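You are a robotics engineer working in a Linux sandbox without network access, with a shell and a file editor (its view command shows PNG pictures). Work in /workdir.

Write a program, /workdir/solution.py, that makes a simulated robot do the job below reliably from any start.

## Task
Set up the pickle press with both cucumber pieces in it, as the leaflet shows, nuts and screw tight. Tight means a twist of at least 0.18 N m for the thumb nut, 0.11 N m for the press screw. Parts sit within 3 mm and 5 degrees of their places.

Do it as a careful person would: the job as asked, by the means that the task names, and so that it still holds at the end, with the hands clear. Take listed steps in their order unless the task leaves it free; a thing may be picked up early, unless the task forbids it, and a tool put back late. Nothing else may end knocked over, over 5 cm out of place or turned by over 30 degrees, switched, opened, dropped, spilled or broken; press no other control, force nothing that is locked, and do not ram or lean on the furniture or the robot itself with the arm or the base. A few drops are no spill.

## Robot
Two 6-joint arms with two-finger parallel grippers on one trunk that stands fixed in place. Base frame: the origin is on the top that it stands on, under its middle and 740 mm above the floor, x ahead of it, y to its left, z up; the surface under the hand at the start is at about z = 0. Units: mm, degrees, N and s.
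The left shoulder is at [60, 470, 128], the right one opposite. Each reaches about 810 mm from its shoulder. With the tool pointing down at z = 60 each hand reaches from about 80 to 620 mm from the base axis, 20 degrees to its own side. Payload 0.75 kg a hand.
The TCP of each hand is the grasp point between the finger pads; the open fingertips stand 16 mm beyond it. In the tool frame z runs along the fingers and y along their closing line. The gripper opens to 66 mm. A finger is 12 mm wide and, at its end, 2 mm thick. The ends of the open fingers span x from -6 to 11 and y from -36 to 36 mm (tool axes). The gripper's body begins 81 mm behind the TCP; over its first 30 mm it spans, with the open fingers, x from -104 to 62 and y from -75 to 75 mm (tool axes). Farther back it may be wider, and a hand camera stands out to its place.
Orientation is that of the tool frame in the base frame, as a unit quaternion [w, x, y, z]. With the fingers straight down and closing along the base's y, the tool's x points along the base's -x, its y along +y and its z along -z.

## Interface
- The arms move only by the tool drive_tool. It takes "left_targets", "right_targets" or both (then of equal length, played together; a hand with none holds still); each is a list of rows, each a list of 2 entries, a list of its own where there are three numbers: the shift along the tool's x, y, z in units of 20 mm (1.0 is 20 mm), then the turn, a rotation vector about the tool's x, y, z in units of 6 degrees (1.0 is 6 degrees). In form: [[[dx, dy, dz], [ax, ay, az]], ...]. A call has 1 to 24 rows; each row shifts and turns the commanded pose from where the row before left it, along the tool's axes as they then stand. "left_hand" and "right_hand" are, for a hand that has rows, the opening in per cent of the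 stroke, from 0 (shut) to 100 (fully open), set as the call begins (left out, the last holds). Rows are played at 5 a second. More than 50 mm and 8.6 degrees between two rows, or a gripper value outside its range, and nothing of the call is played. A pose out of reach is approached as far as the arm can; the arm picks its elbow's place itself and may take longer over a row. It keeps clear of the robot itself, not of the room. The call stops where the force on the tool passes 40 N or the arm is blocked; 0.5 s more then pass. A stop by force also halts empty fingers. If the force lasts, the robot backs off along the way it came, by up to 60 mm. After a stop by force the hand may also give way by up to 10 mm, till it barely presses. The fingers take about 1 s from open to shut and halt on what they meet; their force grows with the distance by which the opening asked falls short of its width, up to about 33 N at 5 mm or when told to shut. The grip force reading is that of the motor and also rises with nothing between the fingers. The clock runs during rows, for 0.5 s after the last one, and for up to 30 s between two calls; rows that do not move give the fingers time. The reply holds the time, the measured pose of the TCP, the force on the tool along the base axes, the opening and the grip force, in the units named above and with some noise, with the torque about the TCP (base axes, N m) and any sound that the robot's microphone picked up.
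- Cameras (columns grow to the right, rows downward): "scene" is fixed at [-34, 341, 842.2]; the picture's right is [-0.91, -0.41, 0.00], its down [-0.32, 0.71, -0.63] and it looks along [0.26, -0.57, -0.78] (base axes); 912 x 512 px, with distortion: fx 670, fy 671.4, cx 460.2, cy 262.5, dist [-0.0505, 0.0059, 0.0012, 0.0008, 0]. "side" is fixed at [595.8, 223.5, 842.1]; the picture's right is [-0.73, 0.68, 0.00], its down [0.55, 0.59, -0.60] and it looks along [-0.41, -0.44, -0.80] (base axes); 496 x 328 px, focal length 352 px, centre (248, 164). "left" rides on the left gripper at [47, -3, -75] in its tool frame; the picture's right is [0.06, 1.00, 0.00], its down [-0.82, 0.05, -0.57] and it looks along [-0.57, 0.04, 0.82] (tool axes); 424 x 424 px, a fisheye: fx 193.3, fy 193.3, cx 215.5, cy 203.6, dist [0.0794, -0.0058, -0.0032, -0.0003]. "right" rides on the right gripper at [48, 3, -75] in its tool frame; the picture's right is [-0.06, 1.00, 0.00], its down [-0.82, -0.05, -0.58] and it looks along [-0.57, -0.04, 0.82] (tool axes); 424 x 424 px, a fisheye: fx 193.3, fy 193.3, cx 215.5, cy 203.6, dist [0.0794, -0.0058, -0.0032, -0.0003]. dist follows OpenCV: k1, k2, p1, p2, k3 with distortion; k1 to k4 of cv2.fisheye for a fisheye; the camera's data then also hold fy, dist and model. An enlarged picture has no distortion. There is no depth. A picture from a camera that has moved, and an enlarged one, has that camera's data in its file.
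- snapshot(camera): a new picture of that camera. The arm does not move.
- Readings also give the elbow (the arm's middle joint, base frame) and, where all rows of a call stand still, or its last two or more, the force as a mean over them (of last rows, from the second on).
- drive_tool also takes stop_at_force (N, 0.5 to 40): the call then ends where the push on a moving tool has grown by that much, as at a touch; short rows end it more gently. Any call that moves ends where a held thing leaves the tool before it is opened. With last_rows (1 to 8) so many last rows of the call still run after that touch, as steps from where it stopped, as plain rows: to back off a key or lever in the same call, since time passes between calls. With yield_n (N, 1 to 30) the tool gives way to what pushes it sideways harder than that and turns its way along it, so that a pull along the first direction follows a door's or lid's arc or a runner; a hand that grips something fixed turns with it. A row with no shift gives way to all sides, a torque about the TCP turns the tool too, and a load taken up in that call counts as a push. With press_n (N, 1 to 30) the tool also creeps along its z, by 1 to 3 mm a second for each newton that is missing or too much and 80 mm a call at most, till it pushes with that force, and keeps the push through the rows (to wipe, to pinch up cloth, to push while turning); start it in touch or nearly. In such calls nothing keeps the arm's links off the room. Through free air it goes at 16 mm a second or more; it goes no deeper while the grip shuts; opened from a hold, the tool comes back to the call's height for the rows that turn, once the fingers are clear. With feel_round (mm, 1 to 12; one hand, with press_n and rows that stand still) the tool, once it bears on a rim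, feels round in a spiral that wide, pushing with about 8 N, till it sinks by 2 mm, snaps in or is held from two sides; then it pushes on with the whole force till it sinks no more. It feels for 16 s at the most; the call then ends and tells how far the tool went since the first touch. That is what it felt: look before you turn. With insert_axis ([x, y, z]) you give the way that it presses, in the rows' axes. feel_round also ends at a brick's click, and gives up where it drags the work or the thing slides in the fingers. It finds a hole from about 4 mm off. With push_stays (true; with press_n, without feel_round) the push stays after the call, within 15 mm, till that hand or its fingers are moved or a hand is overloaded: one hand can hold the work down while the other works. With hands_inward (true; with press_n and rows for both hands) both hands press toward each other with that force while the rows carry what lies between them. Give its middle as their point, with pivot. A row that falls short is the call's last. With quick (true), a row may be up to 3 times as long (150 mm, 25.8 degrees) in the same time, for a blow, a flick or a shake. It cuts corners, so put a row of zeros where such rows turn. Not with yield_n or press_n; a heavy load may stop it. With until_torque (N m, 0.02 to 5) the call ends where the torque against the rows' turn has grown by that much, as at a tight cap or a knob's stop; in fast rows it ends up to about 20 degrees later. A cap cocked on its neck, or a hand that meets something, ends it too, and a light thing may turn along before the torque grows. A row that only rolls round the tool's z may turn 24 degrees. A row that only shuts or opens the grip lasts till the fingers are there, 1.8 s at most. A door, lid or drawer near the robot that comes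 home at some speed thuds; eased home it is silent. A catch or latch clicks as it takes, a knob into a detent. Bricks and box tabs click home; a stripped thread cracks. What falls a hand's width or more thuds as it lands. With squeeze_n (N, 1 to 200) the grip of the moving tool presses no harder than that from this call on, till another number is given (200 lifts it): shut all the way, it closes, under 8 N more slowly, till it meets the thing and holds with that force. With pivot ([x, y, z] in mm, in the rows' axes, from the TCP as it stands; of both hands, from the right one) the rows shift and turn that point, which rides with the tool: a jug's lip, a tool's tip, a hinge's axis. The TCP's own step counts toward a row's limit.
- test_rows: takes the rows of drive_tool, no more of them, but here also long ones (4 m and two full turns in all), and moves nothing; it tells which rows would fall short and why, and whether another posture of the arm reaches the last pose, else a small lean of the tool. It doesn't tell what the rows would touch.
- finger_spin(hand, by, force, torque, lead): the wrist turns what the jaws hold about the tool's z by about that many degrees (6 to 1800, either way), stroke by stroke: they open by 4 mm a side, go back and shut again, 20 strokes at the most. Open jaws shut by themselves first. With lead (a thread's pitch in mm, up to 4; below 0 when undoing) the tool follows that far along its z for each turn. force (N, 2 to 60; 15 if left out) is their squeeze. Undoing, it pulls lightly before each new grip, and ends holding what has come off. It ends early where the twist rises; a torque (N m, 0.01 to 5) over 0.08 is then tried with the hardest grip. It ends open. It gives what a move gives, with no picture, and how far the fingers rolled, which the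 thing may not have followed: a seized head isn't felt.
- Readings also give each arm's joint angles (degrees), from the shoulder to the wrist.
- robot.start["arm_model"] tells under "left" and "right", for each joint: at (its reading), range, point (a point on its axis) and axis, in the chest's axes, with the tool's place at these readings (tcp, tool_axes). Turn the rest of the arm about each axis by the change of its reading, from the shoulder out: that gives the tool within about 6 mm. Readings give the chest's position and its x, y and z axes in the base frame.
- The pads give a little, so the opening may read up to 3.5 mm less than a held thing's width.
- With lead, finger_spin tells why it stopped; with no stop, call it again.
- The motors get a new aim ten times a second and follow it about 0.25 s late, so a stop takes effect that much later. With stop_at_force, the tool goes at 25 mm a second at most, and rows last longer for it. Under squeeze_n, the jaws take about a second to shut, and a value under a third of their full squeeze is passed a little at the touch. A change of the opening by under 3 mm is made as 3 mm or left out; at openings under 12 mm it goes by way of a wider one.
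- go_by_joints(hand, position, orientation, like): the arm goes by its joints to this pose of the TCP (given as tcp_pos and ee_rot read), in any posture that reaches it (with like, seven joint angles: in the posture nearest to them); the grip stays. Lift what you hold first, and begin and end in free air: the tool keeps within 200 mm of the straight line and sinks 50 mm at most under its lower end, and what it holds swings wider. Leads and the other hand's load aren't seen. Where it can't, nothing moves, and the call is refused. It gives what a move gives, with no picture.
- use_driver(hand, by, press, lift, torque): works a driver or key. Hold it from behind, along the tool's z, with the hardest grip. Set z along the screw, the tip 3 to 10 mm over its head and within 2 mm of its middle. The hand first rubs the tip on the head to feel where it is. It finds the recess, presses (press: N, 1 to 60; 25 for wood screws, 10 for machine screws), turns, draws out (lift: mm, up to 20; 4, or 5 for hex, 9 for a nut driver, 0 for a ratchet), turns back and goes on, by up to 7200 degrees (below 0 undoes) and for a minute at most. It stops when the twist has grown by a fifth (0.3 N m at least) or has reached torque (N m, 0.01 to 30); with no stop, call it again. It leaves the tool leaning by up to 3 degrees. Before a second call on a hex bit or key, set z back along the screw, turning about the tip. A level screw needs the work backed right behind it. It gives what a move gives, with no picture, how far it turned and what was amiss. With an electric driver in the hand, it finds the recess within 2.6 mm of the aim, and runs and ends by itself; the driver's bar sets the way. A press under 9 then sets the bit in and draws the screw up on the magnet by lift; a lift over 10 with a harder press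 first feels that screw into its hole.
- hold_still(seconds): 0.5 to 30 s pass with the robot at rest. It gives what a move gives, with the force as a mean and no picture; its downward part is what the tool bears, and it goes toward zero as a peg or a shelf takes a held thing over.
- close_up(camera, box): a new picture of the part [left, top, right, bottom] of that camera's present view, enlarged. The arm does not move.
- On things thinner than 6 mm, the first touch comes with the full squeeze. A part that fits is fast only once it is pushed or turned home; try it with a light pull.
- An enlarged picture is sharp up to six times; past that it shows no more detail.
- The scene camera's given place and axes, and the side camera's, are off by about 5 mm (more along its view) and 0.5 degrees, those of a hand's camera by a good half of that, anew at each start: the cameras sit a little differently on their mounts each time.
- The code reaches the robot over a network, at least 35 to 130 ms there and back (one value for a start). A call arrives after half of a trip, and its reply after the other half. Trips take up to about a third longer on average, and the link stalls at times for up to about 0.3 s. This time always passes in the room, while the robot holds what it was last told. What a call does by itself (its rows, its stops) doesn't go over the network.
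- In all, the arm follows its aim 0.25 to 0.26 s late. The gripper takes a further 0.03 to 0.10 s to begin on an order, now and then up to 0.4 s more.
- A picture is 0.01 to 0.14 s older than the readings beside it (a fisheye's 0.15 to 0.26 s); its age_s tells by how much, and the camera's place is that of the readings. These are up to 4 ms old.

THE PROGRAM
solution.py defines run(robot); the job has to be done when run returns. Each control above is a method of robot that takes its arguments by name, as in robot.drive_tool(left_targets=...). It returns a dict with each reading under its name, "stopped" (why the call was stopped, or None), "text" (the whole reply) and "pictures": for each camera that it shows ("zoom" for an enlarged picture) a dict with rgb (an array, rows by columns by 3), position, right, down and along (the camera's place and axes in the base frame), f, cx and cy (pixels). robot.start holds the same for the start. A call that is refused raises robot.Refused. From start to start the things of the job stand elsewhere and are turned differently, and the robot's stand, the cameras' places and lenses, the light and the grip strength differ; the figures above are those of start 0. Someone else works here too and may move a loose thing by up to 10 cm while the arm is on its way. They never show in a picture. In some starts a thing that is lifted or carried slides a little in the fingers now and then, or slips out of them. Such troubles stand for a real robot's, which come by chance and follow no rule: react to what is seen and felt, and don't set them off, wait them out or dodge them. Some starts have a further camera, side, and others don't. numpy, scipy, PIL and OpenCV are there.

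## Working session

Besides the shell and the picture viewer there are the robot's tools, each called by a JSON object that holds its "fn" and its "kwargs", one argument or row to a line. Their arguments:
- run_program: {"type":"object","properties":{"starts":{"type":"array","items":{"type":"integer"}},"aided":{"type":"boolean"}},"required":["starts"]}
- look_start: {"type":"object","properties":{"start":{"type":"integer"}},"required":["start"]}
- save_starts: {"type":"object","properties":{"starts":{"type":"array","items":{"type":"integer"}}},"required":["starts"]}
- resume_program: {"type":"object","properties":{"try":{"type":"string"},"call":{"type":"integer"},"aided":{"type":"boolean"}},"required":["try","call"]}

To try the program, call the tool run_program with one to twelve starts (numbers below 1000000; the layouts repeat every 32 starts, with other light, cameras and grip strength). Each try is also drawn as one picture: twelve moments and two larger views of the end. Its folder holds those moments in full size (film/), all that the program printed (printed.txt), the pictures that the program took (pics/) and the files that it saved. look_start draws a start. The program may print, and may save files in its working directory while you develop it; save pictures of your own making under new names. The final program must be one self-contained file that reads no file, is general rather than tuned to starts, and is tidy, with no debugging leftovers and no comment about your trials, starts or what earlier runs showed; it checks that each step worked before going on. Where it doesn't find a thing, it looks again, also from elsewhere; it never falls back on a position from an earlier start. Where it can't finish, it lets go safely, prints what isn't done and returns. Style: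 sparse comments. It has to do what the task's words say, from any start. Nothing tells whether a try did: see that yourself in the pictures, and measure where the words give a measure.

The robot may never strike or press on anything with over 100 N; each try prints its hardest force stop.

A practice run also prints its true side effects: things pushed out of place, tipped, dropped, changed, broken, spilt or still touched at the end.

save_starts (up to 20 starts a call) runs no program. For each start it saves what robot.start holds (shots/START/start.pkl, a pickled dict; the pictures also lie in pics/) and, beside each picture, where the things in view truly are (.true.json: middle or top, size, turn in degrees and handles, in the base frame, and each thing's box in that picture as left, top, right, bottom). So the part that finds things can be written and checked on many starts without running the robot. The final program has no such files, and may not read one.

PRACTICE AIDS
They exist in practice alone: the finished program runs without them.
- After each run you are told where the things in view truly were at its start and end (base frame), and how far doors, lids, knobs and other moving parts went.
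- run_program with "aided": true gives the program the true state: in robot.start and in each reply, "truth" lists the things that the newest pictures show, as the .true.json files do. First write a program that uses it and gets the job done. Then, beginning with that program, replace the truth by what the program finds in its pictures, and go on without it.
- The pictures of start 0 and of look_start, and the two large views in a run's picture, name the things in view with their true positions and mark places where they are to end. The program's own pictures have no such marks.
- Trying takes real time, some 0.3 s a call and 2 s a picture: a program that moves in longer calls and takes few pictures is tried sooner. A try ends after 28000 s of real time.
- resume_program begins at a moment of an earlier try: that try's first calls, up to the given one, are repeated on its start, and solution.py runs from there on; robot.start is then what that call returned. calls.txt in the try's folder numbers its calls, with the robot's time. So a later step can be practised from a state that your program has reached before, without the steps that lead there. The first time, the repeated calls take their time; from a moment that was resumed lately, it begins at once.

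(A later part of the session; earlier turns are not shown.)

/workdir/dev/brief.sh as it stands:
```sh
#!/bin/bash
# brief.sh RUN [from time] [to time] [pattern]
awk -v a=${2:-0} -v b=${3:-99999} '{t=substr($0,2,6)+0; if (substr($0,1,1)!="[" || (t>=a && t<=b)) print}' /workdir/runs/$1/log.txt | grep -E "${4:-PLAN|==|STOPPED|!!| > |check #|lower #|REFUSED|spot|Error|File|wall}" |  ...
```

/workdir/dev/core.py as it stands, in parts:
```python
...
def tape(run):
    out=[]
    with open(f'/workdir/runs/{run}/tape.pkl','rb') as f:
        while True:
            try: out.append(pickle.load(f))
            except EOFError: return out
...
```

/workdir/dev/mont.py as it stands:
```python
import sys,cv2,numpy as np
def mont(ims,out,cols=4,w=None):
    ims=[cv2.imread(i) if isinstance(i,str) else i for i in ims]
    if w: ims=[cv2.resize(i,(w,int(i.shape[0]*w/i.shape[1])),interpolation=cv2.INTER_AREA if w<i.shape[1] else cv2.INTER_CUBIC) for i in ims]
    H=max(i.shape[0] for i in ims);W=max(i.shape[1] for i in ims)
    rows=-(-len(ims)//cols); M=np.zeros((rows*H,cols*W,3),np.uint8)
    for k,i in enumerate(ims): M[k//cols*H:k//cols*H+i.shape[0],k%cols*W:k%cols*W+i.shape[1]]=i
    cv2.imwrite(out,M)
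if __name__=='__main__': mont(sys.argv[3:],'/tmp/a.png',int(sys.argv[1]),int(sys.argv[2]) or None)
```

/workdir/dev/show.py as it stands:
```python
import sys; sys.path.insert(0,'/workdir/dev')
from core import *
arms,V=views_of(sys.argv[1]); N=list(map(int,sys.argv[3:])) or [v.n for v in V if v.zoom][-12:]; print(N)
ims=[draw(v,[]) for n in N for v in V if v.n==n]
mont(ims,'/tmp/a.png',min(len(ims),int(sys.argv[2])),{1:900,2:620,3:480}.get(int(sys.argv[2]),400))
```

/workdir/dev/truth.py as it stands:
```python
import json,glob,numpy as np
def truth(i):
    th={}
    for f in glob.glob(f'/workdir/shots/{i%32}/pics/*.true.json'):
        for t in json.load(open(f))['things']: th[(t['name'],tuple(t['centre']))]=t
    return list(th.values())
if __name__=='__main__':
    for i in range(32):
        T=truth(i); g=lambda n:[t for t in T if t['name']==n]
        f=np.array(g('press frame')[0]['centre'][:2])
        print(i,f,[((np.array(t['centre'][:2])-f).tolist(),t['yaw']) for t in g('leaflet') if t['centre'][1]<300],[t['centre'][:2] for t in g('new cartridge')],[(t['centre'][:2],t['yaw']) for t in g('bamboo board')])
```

```bash
cd /workdir && python3 dev/show.py 032_start66 3 256 257 258 264 272 319; dev/brief.sh 032_start66 449 500 "refit|inspect|settle|sink|picked" | cut -c1-170; grep -E "^\[ *[0-9.]+\] (left|right) " runs/032_start66/log.txt
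```

```text
[256, 257, 258, 264, 272, 319]
[449.3] refit #244 True frame [351.83 -72.68 0.94] h85.6 t0.2 s0.76/118 TRUE [350.0, -74.0, 62.0] -95.0
[449.3] refit #244 True nut [344.68 -162.72 108.63] h85.6 t0.1 s0.94/75 TRUE [343.0, -164.0, 116.0] -18.0
[462.0] refit #248 True nut [104.04 -108.76 -0.26] h4.2 t0.0 s0.95/76 TRUE [103.0, -110.0, 8.0] -40.0
[467.9] settle [-1.01 -2.43 4.59] -> [-0.43 -1.8 5.32 -0.75 -0.07 0.15] 2 False
[467.9] sink True [-0.43 -1.8 5.32] F [-1.3 2.3 1.9]
[469.2] picked #253 w 26.6 off [-2.44 0.12 -3.57 -0.32 -0.94 -0.02]
[475.1] refit #257 True nut [371.07 -1.74 147.5 ] h40.6 t5.2 s0.87/55 TRUE [370.0, -4.0, 155.0] -9.0
[475.1] inspect #257 w 25.8 off [-3.78 0.29 -3.61 -0.28 0.09 -0.02] nut [371.07 -1.74 147.5 ] h40.6 t5.2 s0.87/55 TRUE [370.0, -4.0, 155.0] -9.0
[475.1] refit #258 True frame [351.89 -71.92 0.34] h85.7 t0.2 s0.92/171 TRUE [350.0, -74.0, 62.0] -95.0
[478.8] settle [-0.87 1.3 -0.95] -> [-0.46 0.46 -0.87 -0.27 -0.03 0.08] 1 True
[481.4] sink True [0.82 -1.2 2.5 ] F [0.7 -1.8 8.2]
[481.4] sink True [0.82 -1.2 -1.5 ] F [0.7 -1.8 8.2]
[487.8] refit #264 False nut [358.38 18.02 114.64] h40.7 t0.2 s0.33/13 TRUE [354.0, 21.0, 123.0] -170.0
[490.3] settle [-0.77 -0.49 3.94] -> [0.04 -0.76 -0.33 0.06 0.18 -0.02] 2 True
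[499.5] refit #272 False nut [358.38 18.02 114.36] h40.7 t0.2 s0.28/11 TRUE [361.0, 23.0, 122.0] 135.0
[ 102.8] right [ 0.41  0.49 -0.78 -0.66 -0.1  -1.51 -0.27  0.6  -1.   -0.79  4.03  0.45 -0.19 -0.04]
[ 102.8] left [-0.4   0.1  -0.04  2.03  0.32  2.97 -0.17  0.37  1.28  1.81  2.36  0.01  0.06  0.08]
```

View /tmp/a.png

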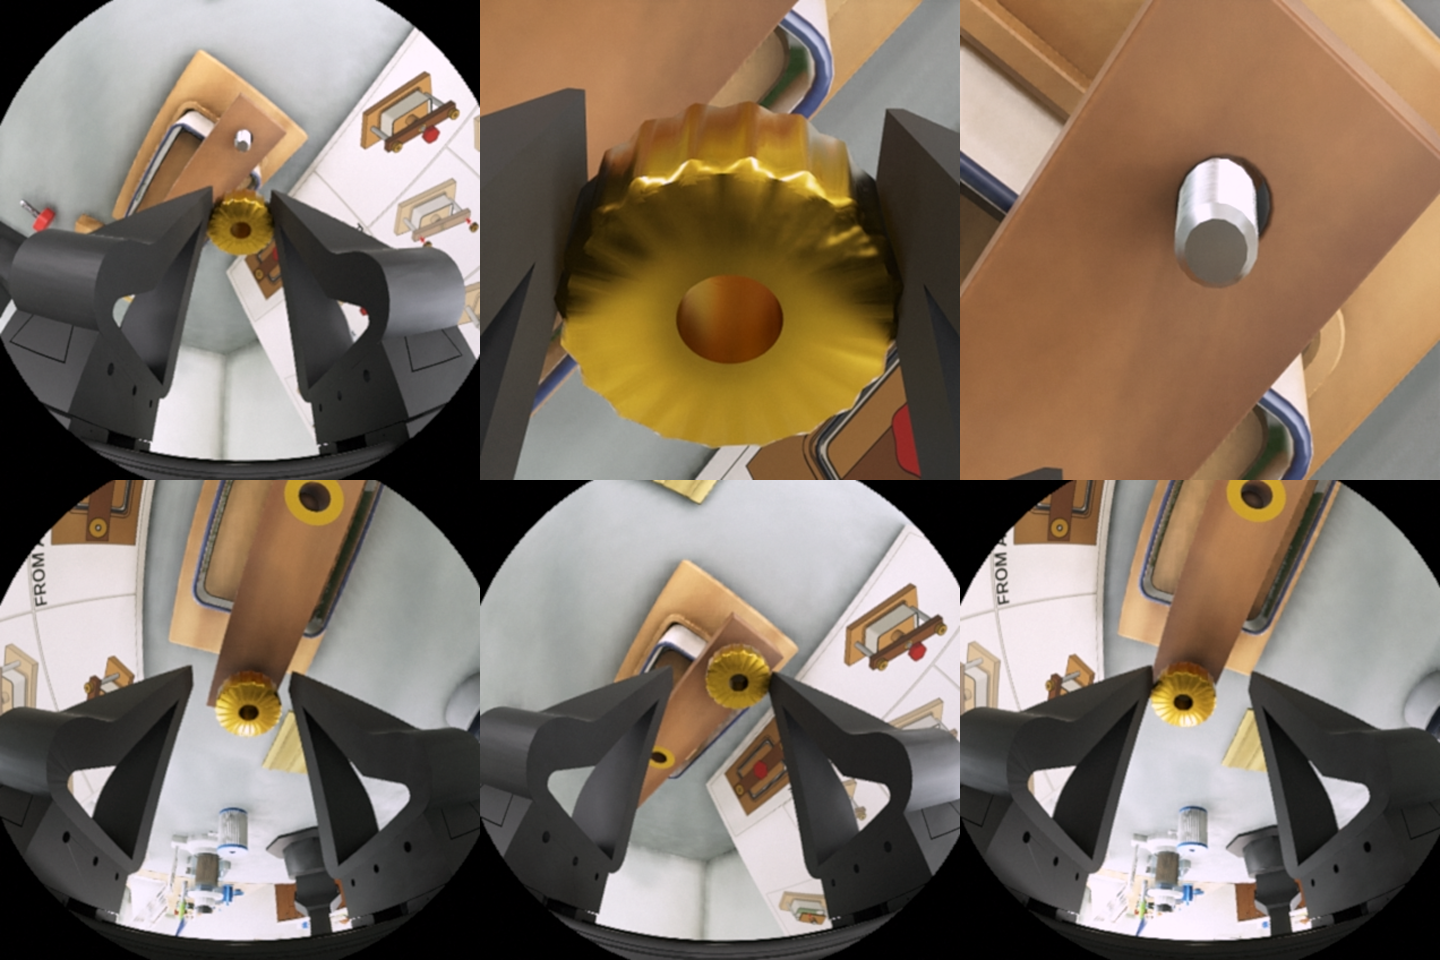

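```bash
cd /workdir && dev/brief.sh 032_start64 465 566 "STOPPED|TIGHT|stroke|lower|refit.*nut|settle" | cut -c1-150; echo; dev/brief.sh 032_start65 594 850 "lower|inspect|refit.*yoke|picked" | cut -c1-190
```

```text
[469.9] settle [1.73 -0.79 0.48] -> [-1.23 -0.29 -0.11 0.18 -0.15 -0.11] 6 False
[472.9] lower #265 [-0.23 -0.02 0.29 -1.19 1.82 0.35] F [-4.9 -4.5 -1.5]
[475.2] stroke True [388.82 -258.44 135.53] q5 161 M 0.03 w 25.9 F [-1.7 -2.6 0.3]
[479.4] refit #268 True nut [389.31 -258.81 113.75] h-0.0 t0.0 s0.97/39 TRUE [390.0, -257.0, 122.0] 129.0
[480.9] settle [1.27 0.29 -5.8 ] -> [0.45 1.2 -1.33 -0.14 0.06 -0.01] 1 True
[486.5] stroke True [390.02 -258.46 136.18] q5 161 M 0.04 w 26.4 F [-1. 0.2 -0.2]
[490.8] refit #273 True nut [389.82 -259.08 112.33] h-0.0 t0.0 s0.93/37 TRUE [391.0, -258.0, 121.0] 165.0
[496.8] stroke True [389.64 -258.25 134.89] q5 162 M -0.02 w 26.4 F [-2.9 -0.8 1.8]
[501.1] refit #277 True nut [389.48 -259.02 110.93] h-0.0 t0.0 s0.90/36 TRUE [391.0, -258.0, 120.0] -159.0
[507.1] stroke True [390.04 -257.86 132.21] q5 162 M 0.06 w 26.4 F [-4.1 -1.9 3.5]
[511.4] refit #281 True nut [389.83 -259.14 109.92] h-0.0 t0.0 s0.90/36 TRUE [391.0, -258.0, 119.0] -123.0
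[517.2] stroke True [390.13 -257.88 129.3 ] q5 161 M 0.04 w 26.4 F [-2. -0.5 5. ]
[521.4] refit #285 True nut [389.44 -259.14 108.93] h-0.0 t0.0 s0.90/36 TRUE [391.0, -258.0, 118.0] -87.0
[522.9] settle [-1.74 -0.74 3.73] -> [0.17 -0. -0.15 0.22 -0.15 -0.01] 1 True
[528.7] stroke True [389.31 -259.08 130.01] q5 161 M 0.02 w 26.4 F [-1.3 0.2 3.9]
[533.1] refit #290 True nut [389.56 -259.16 107.86] h-0.0 t0.0 s0.90/36 TRUE [391.0, -258.0, 117.0] -52.0
[539.0] stroke True [390.03 -258.07 128.4 ] q5 161 M 0.0 w 26.4 F [0.6 0.4 5.1]
[543.3] refit #294 True nut [389.53 -259.13 106.54] h-0.0 t0.0 s0.90/36 TRUE [391.0, -258.0, 116.0] -16.0
[547.9] STOPPED drive_tool stopped in row 6 (right hand): the torque grew by the amount asked; the commanded pose is now the measured one
[547.9] stroke False [394.33 -267.78 124.93] q5 -52 M -0.02 w 18.0 F [-1. -3.4 -0.4]
[552.0] refit #300 False nut [389.53 -259.13 106.16] h-0.0 t0.0 s0.33/13 TRUE [396.0, -252.0, 116.0] -67.0
[554.7] settle [-0.9 0.15 3.24] -> [0. -0.44 -1.35 0.05 -0.34 0.1 ] 2 True
[560.4] TIGHTEN #308 True q5 12 M 0.28 lag 1.41 w 21.1
[565.1] refit #313 True nut [394.97 -252.21 107.19] h90.3 t0.3 s0.94/75 TRUE [396.0, -252.0, 116.0] -67.0

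[606.5] picked #344 w 39.9 off [-0.48 0.02 -1.46 -0.08 -0.06 0.07]
[615.3] inspect #349 w 39.9 off [-0.56 -0.41 -1.41 0.06 -2.08 -0.5 ] screw [283.35 -69.38 173.04] h-101.8 t1.2 s0.78/66 TRUE [289.0, -71.0, 152.0] -61.0
[615.3] refit #349 True yoke [285.98 -69.29 91.58] h87.5 t0.1 s0.73/72 TRUE [291.0, -66.0, 100.0] 88.0
[628.5] lower #358 [3.19 -0.03 4.55 2.32 3.25 -1.99] F [-1.3 -0.7 13.1]
[632.0] inspect #362 w 39.5 off [-0.25 -0.24 -1.69 0.15 -2.57 -0.89] screw [286.44 -70. 174.28] h-123.4 t0.7 s0.80/68 TRUE [292.0, -72.0, 154.0] -62.0
[632.0] refit #362 True yoke [286.04 -69.02 91.86] h87.4 t0.1 s0.75/80 TRUE [291.0, -66.0, 100.0] 88.0
[643.6] lower #370 [3.17 1.77 3.89 1.75 3.06 -2.13] F [-0.7 -0.2 10.7]
[647.1] inspect #374 w 39.5 off [-0.16 -0.32 -2.02 0.09 -2.63 -0.62] screw [286.09 -68.98 174.69] h-8.2 t0.3 s0.81/68 TRUE [291.0, -71.0, 154.0] -62.0
[647.1] refit #374 True yoke [286.03 -68.78 91.53] h87.4 t0.2 s0.73/76 TRUE [291.0, -66.0, 100.0] 88.0
[654.9] lower #379 [1.77 3.2 3.33 0.52 1.61 -0.66] F [-1.5 0.7 10.4]
[658.3] inspect #383 w 39.9 off [-0.09 -0.22 -2.13 0.05 -2.17 -0.47] screw [285.56 -68.4 173.76] h90.7 t0.6 s0.74/64 TRUE [291.0, -71.0, 154.0] -62.0
[658.3] refit #383 True yoke [285.9 -68.84 91.38] h87.5 t0.2 s0.74/77 TRUE [291.0, -66.0, 100.0] 88.0
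[666.0] lower #388 [2.85 3.76 4.09 0.33 2.8 -1.62] F [-0.8 0.2 11.4]
[669.3] inspect #392 w 39.5 off [0.09 -0.61 -2.46 -0.09 -1.96 0.15] screw [286.02 -68.07 173.14] h26.7 t0.8 s0.76/64 TRUE [291.0, -71.0, 153.0] -62.0
[669.3] refit #392 True yoke [285.98 -68.79 91.47] h87.5 t0.2 s0.74/77 TRUE [291.0, -66.0, 100.0] 88.0
[678.8] lower #398 [2.24 2.6 2.64 0.58 2.33 -1.27] F [-1.8 1.1 10.7]
[689.3] inspect #403 w 39.5 off [0.3 -0.28 -2.41 -0.23 -2.01 0.7 ] screw [150.49 2.77 50.6 ] h89.7 t89.2 s0.80/67 TRUE [153.0, -16.0, 55.0] 90.0
[694.8] lower #406 [-0.38 0.24 0.77 -0.14 0.53 0.15] F [-0.4 2.4 8.3]
[710.9] picked #417 w 39.5 off [-0.71 -0.02 -0.62 0.06 0.1 -0.33]
[717.4] inspect #421 w 39.5 off [-1.61 -0.32 -1.26 0.38 0.81 -1.72] screw [286.26 -70.24 171.1 ] h142.9 t1.8 s0.98/82 TRUE [292.0, -72.0, 149.0] -90.0
[717.4] refit #421 True yoke [285.94 -68.76 91.69] h87.5 t0.2 s0.70/69 TRUE [291.0, -66.0, 100.0] 88.0
[728.7] lower #429 [1.55 4.6 4.18 0.69 3.23 -2.12] F [-2.4 2.7 12.3]
[732.0] inspect #433 w 39.5 off [-1.97 -0.29 -2.12 0.42 2.93 -1.81] screw [283.79 -70.1 171.34] h94.7 t2.6 s0.80/66 TRUE [289.0, -73.0, 150.0] -90.0
[732.0] refit #433 True yoke [286.06 -68.33 91.64] h87.5 t0.2 s0.76/73 TRUE [291.0, -66.0, 100.0] 88.0
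[746.4] lower #443 [2.9 3.29 4.71 1.28 2.73 -2.19] F [-0.4 4. 11.7]
[749.8] inspect #447 w 39.5 off [-2.22 0.07 -2.4 0.49 3.71 -2.12] screw [285.81 -68.98 172. ] h116.3 t0.9 s0.80/66 TRUE [292.0, -71.0, 150.0] -91.0
[749.8] refit #447 True yoke [286. -69.23 91.83] h87.2 t0.2 s0.80/77 TRUE [291.0, -66.0, 100.0] 88.0
[763.5] lower #457 [2.32 4.01 3.96 1.01 2.54 -1.16] F [0.2 2.9 11.3]
[767.0] inspect #461 w 39.5 off [-2.54 -0.01 -2.61 0.51 4.29 -2.21] screw [286.11 -69.31 174.51] h110.2 t0.6 s0.79/66 TRUE [292.0, -72.0, 153.0] -91.0
[767.0] refit #461 True yoke [285.96 -68.97 91.49] h87.4 t0.2 s0.75/72 TRUE [291.0, -66.0, 100.0] 88.0
[781.2] lower #471 [2.48 2.59 4.94 2.45 2.61 -1.85] F [0.8 2.2 12. ]
[784.4] inspect #475 w 39.5 off [-3.05 0.05 -2.7 0.56 4.59 -2.42] screw [284.35 -68.11 176.9 ] h-172.7 t0.7 s0.85/62 TRUE [290.0, -71.0, 155.0] -90.0
[784.4] refit #475 True yoke [286.11 -68.78 91.51] h87.4 t0.2 s0.75/71 TRUE [291.0, -66.0, 100.0] 88.0
[796.1] lower #483 [2.65 4.03 3.25 1.34 2.65 -1.3 ] F [0. 3.6 10.8]
[805.3] inspect #488 w 38.8 off [-0.18 0.16 -3.11 0.09 20.4 -1. ] screw [154.78 -53.63 51.02] h88.8 t105.7 s0.86/69 TRUE [160.0, -70.0, 57.0] 117.0
[810.6] lower #491 [0.19 4.37 1.65 0.17 0.33 -0.27] F [-2.1 -3.6 4.5]
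[825.5] picked #503 w 40.2 off [-0.86 -0.02 0.28 0.44 -0.04 0.12]
[832.7] inspect #508 w 40.2 off [-0.27 0.12 -0.13 0.48 2.34 -0.09] screw [284.72 -71.24 168. ] h96.1 t3.2 s0.93/78 TRUE [290.0, -69.0, 148.0] -73.0
[832.7] refit #508 True yoke [285.92 -69.26 91.95] h87.2 t0.2 s0.79/69 TRUE [291.0, -66.0, 100.0] 88.0
[840.1] lower #513 [0.69 -0.71 -0.81 -0.25 0.59 -0.77] F [-3.9 -7.8 4.9]
[844.4] refit #518 True yoke [285.43 -69.6 91.98] h87.4 t0.3 s0.70/64 TRUE [291.0, -66.0, 100.0] 88.0
```

```bash
cd /workdir && python3 - <<'E'
import sys; sys.path.insert(0,'dev')
from core import *
T=[x for x in tape('032_start65') if 'refused' not in x[2]]
for n in (341,349,358,362,392,403,411,414,421,433,475,488,496,508,518):
    r=T[n][2]; tr=r.get('truth'); tr=tr if isinstance(tr,list) else (tr or {}).get('things',[])
    for x in tr:
        if x['name']=='press screw': print(n,T[n][0],{k:v for k,v in x.items() if k not in('name','box','boxes','camera')})
E
python3 dev/show.py 032_start65 3 349 392 421 475 508 488
```

```text
341 drive_tool {'centre': [79.0, -168.0, 21.0], 'size': [42.0, 42.0, 60.0], 'yaw': -45.0, 'tilt': 90, 'foot_top_z': [0.0, 42.0]}
349 close_up {'centre': [289.0, -71.0, 152.0], 'size': [42.0, 42.0, 60.0], 'yaw': -61.0, 'tilt': 6, 'foot_top_z': [120.0, 185.0]}
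358 drive_tool {'centre': [293.0, -70.0, 138.0], 'size': [42.0, 42.0, 60.0], 'yaw': -63.0, 'tilt': 7, 'foot_top_z': [104.0, 171.0]}
362 close_up {'centre': [292.0, -72.0, 154.0], 'size': [42.0, 42.0, 60.0], 'yaw': -62.0, 'tilt': 8, 'foot_top_z': [120.0, 187.0]}
392 close_up {'centre': [291.0, -71.0, 153.0], 'size': [42.0, 42.0, 60.0], 'yaw': -62.0, 'tilt': 13, 'foot_top_z': [118.0, 189.0]}
403 close_up {'centre': [153.0, -16.0, 55.0], 'size': [42.0, 42.0, 60.0], 'yaw': 90.0, 'tilt': 102, 'foot_top_z': [28.0, 82.0]}
411 close_up {'centre': [153.0, -32.0, 16.0], 'size': [42.0, 42.0, 60.0], 'yaw': -120.0, 'tilt': 68, 'foot_top_z': [-19.0, 50.0]}
414 close_up {'centre': [153.0, -32.0, 16.0], 'size': [42.0, 42.0, 60.0], 'yaw': -120.0, 'tilt': 68, 'foot_top_z': [-19.0, 50.0]}
421 close_up {'centre': [292.0, -72.0, 149.0], 'size': [42.0, 42.0, 60.0], 'yaw': -90.0, 'tilt': 6, 'foot_top_z': [116.0, 182.0]}
433 close_up {'centre': [289.0, -73.0, 150.0], 'size': [42.0, 42.0, 60.0], 'yaw': -90.0, 'tilt': 11, 'foot_top_z': [116.0, 184.0]}
475 close_up {'centre': [290.0, -71.0, 155.0], 'size': [42.0, 42.0, 60.0], 'yaw': -90.0, 'tilt': 19, 'foot_top_z': [119.0, 192.0]}
488 close_up {'centre': [160.0, -70.0, 57.0], 'size': [42.0, 42.0, 60.0], 'yaw': 117.0, 'tilt': 111, 'foot_top_z': [23.0, 91.0]}
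496 close_up {'centre': [167.0, -65.0, 21.0], 'size': [42.0, 42.0, 60.0], 'yaw': -1.0, 'tilt': 90, 'foot_top_z': [-2.0, 44.0]}
508 close_up {'centre': [290.0, -69.0, 148.0], 'size': [42.0, 42.0, 60.0], 'yaw': -73.0, 'tilt': 3, 'foot_top_z': [117.0, 179.0]}
518 close_up {'centre': [291.0, -66.0, 133.0], 'size': [42.0, 42.0, 60.0], 'yaw': -73.0, 'tilt': 0, 'foot_top_z': [103.0, 163.0]}
[349, 392, 421, 475, 508, 488]
```

View /tmp/a.png

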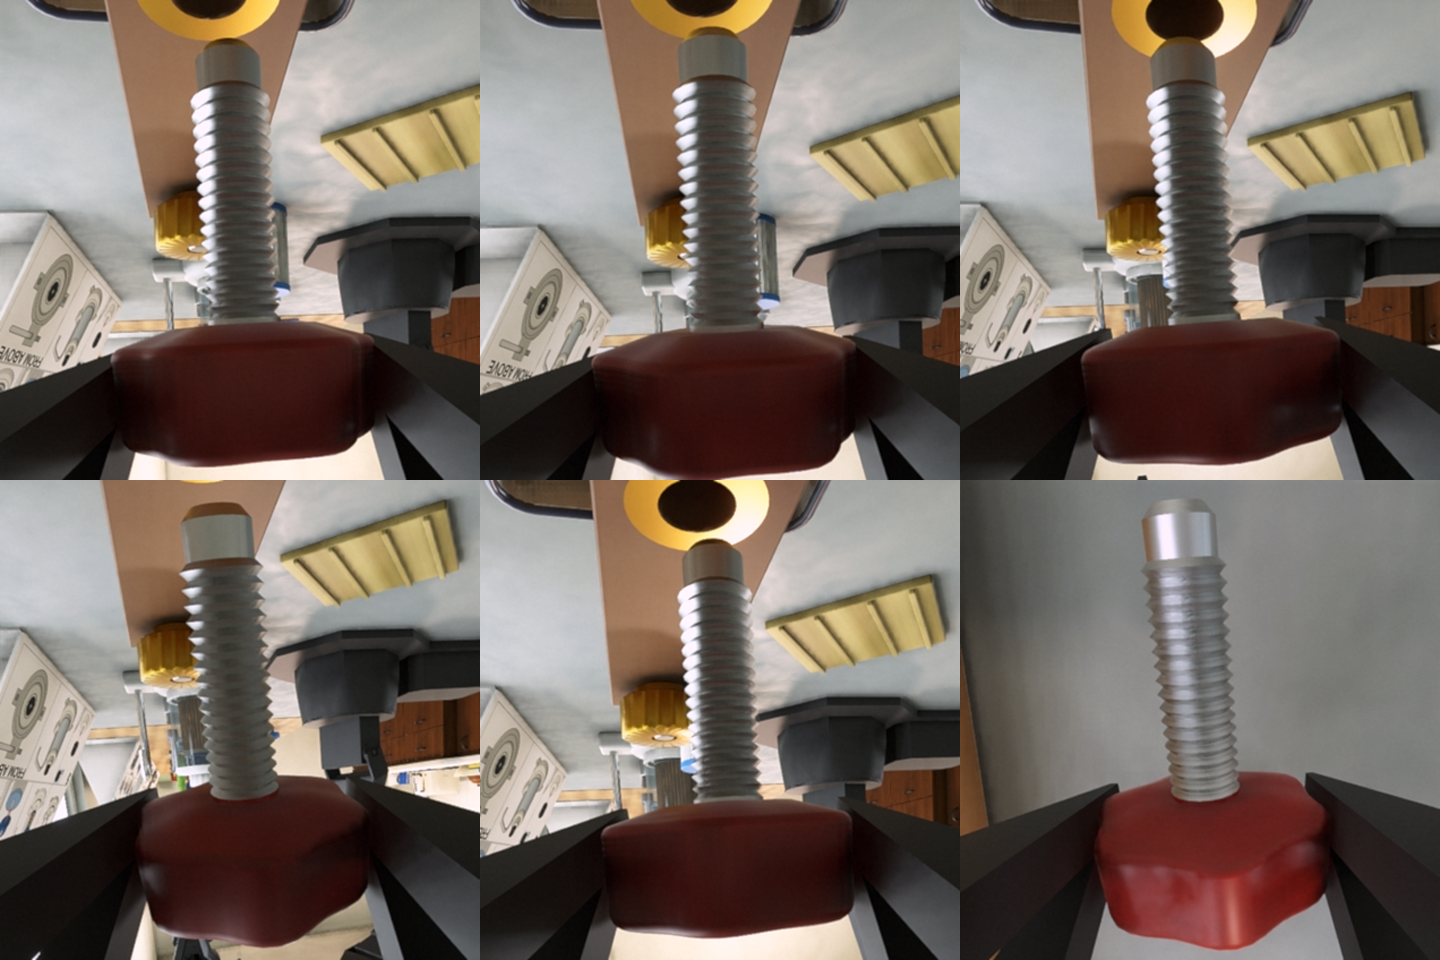

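```bash
cd /workdir && for s in 64 65 66 67; do echo "-- $s frame:" $(grep -E "refit.*(True|False) frame" runs/032_start$s/log.txt | sed -E 's/.* (True|False) frame.* s([0-9.]+\/[0-9]+).*/\1\2/; s/True//'); done; grep -h "settle" runs/032_start6*/log.txt | awk '{print $(NF-1), $NF}' | sort | uniq -c; python3 - <<'E'
import sys; sys.path.insert(0,'/workdir/dev')
from core import *
import collections
for s in (64,65):
    T=[x for x in tape(f'032_start{s}') if 'refused' not in x[2]]
    print(s,collections.Counter(x[0] for x in T), sum(len(x[1].get('left_targets',x[1].get('right_targets',[]))) for x in T)*0.2)
E
grep -h -B9 "STOPPED.*torque" runs/032_start6[4567]/log.txt | grep -c stroke; for s in 64 65 66 67; do grep -E "stroke|PLAN (nut|screw).*True" runs/032_start$s/log.txt | sed -E 's/.*PLAN.*/|/; s/.*stroke (True|False).* q5 (-?[0-9]+).*/\2/' | tr '\n' ' '; echo; done
```

```text
-- 64 frame: 1.00/35 0.81/116 1.00/50 0.89/65 0.97/62 0.82/74 0.96/79 0.91/180 0.99/96 0.99/173 0.99/161 0.84/107 0.96/178 0.88/125
-- 65 frame: 0.95/40 0.92/142 0.97/68 0.94/108 0.82/61 0.58/57 0.98/97 0.85/156 0.85/94 0.97/168 0.99/142 0.98/118 0.96/183 1.00/158
-- 66 frame: 0.93/70 0.93/141 0.94/44 0.84/102 0.96/52 0.69/78 0.94/113 0.94/175 0.96/91 0.97/168 0.98/180 0.76/118 0.92/171 False0.19/22
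-- 67 frame: 0.88/43 0.84/161 0.80/36 0.65/79 1.00/67 0.82/91 0.84/74 0.95/191 0.98/99 0.99/172 0.97/171 0.82/130
     52 1 True
      7 2 False
     12 2 True
      1 3 False
      3 3 True
      6 4 True
      2 5 True
     12 6 False
64 Counter({'drive_tool': 282, 'snapshot': 69, 'close_up': 30, 'go_by_joints': 5, 'start': 1}) 389.6
65 Counter({'drive_tool': 427, 'snapshot': 88, 'close_up': 49, 'go_by_joints': 5, 'start': 1}) 534.0
32
| 161 161 161 161 161 161 161 -88 | 161 161 162 162 161 161 161 -52 | 162 161 161 161 1 
| 161 161 162 161 161 161 161 -60 | 161 161 161 161 161 161 161 94 | | | | | 161 161 161 161 18 
| 161 161 161 161 161 161 161 -67 | 161 -82 161 -99 -31 
| 161 161 161 161 161 162 161 -54 | 
```

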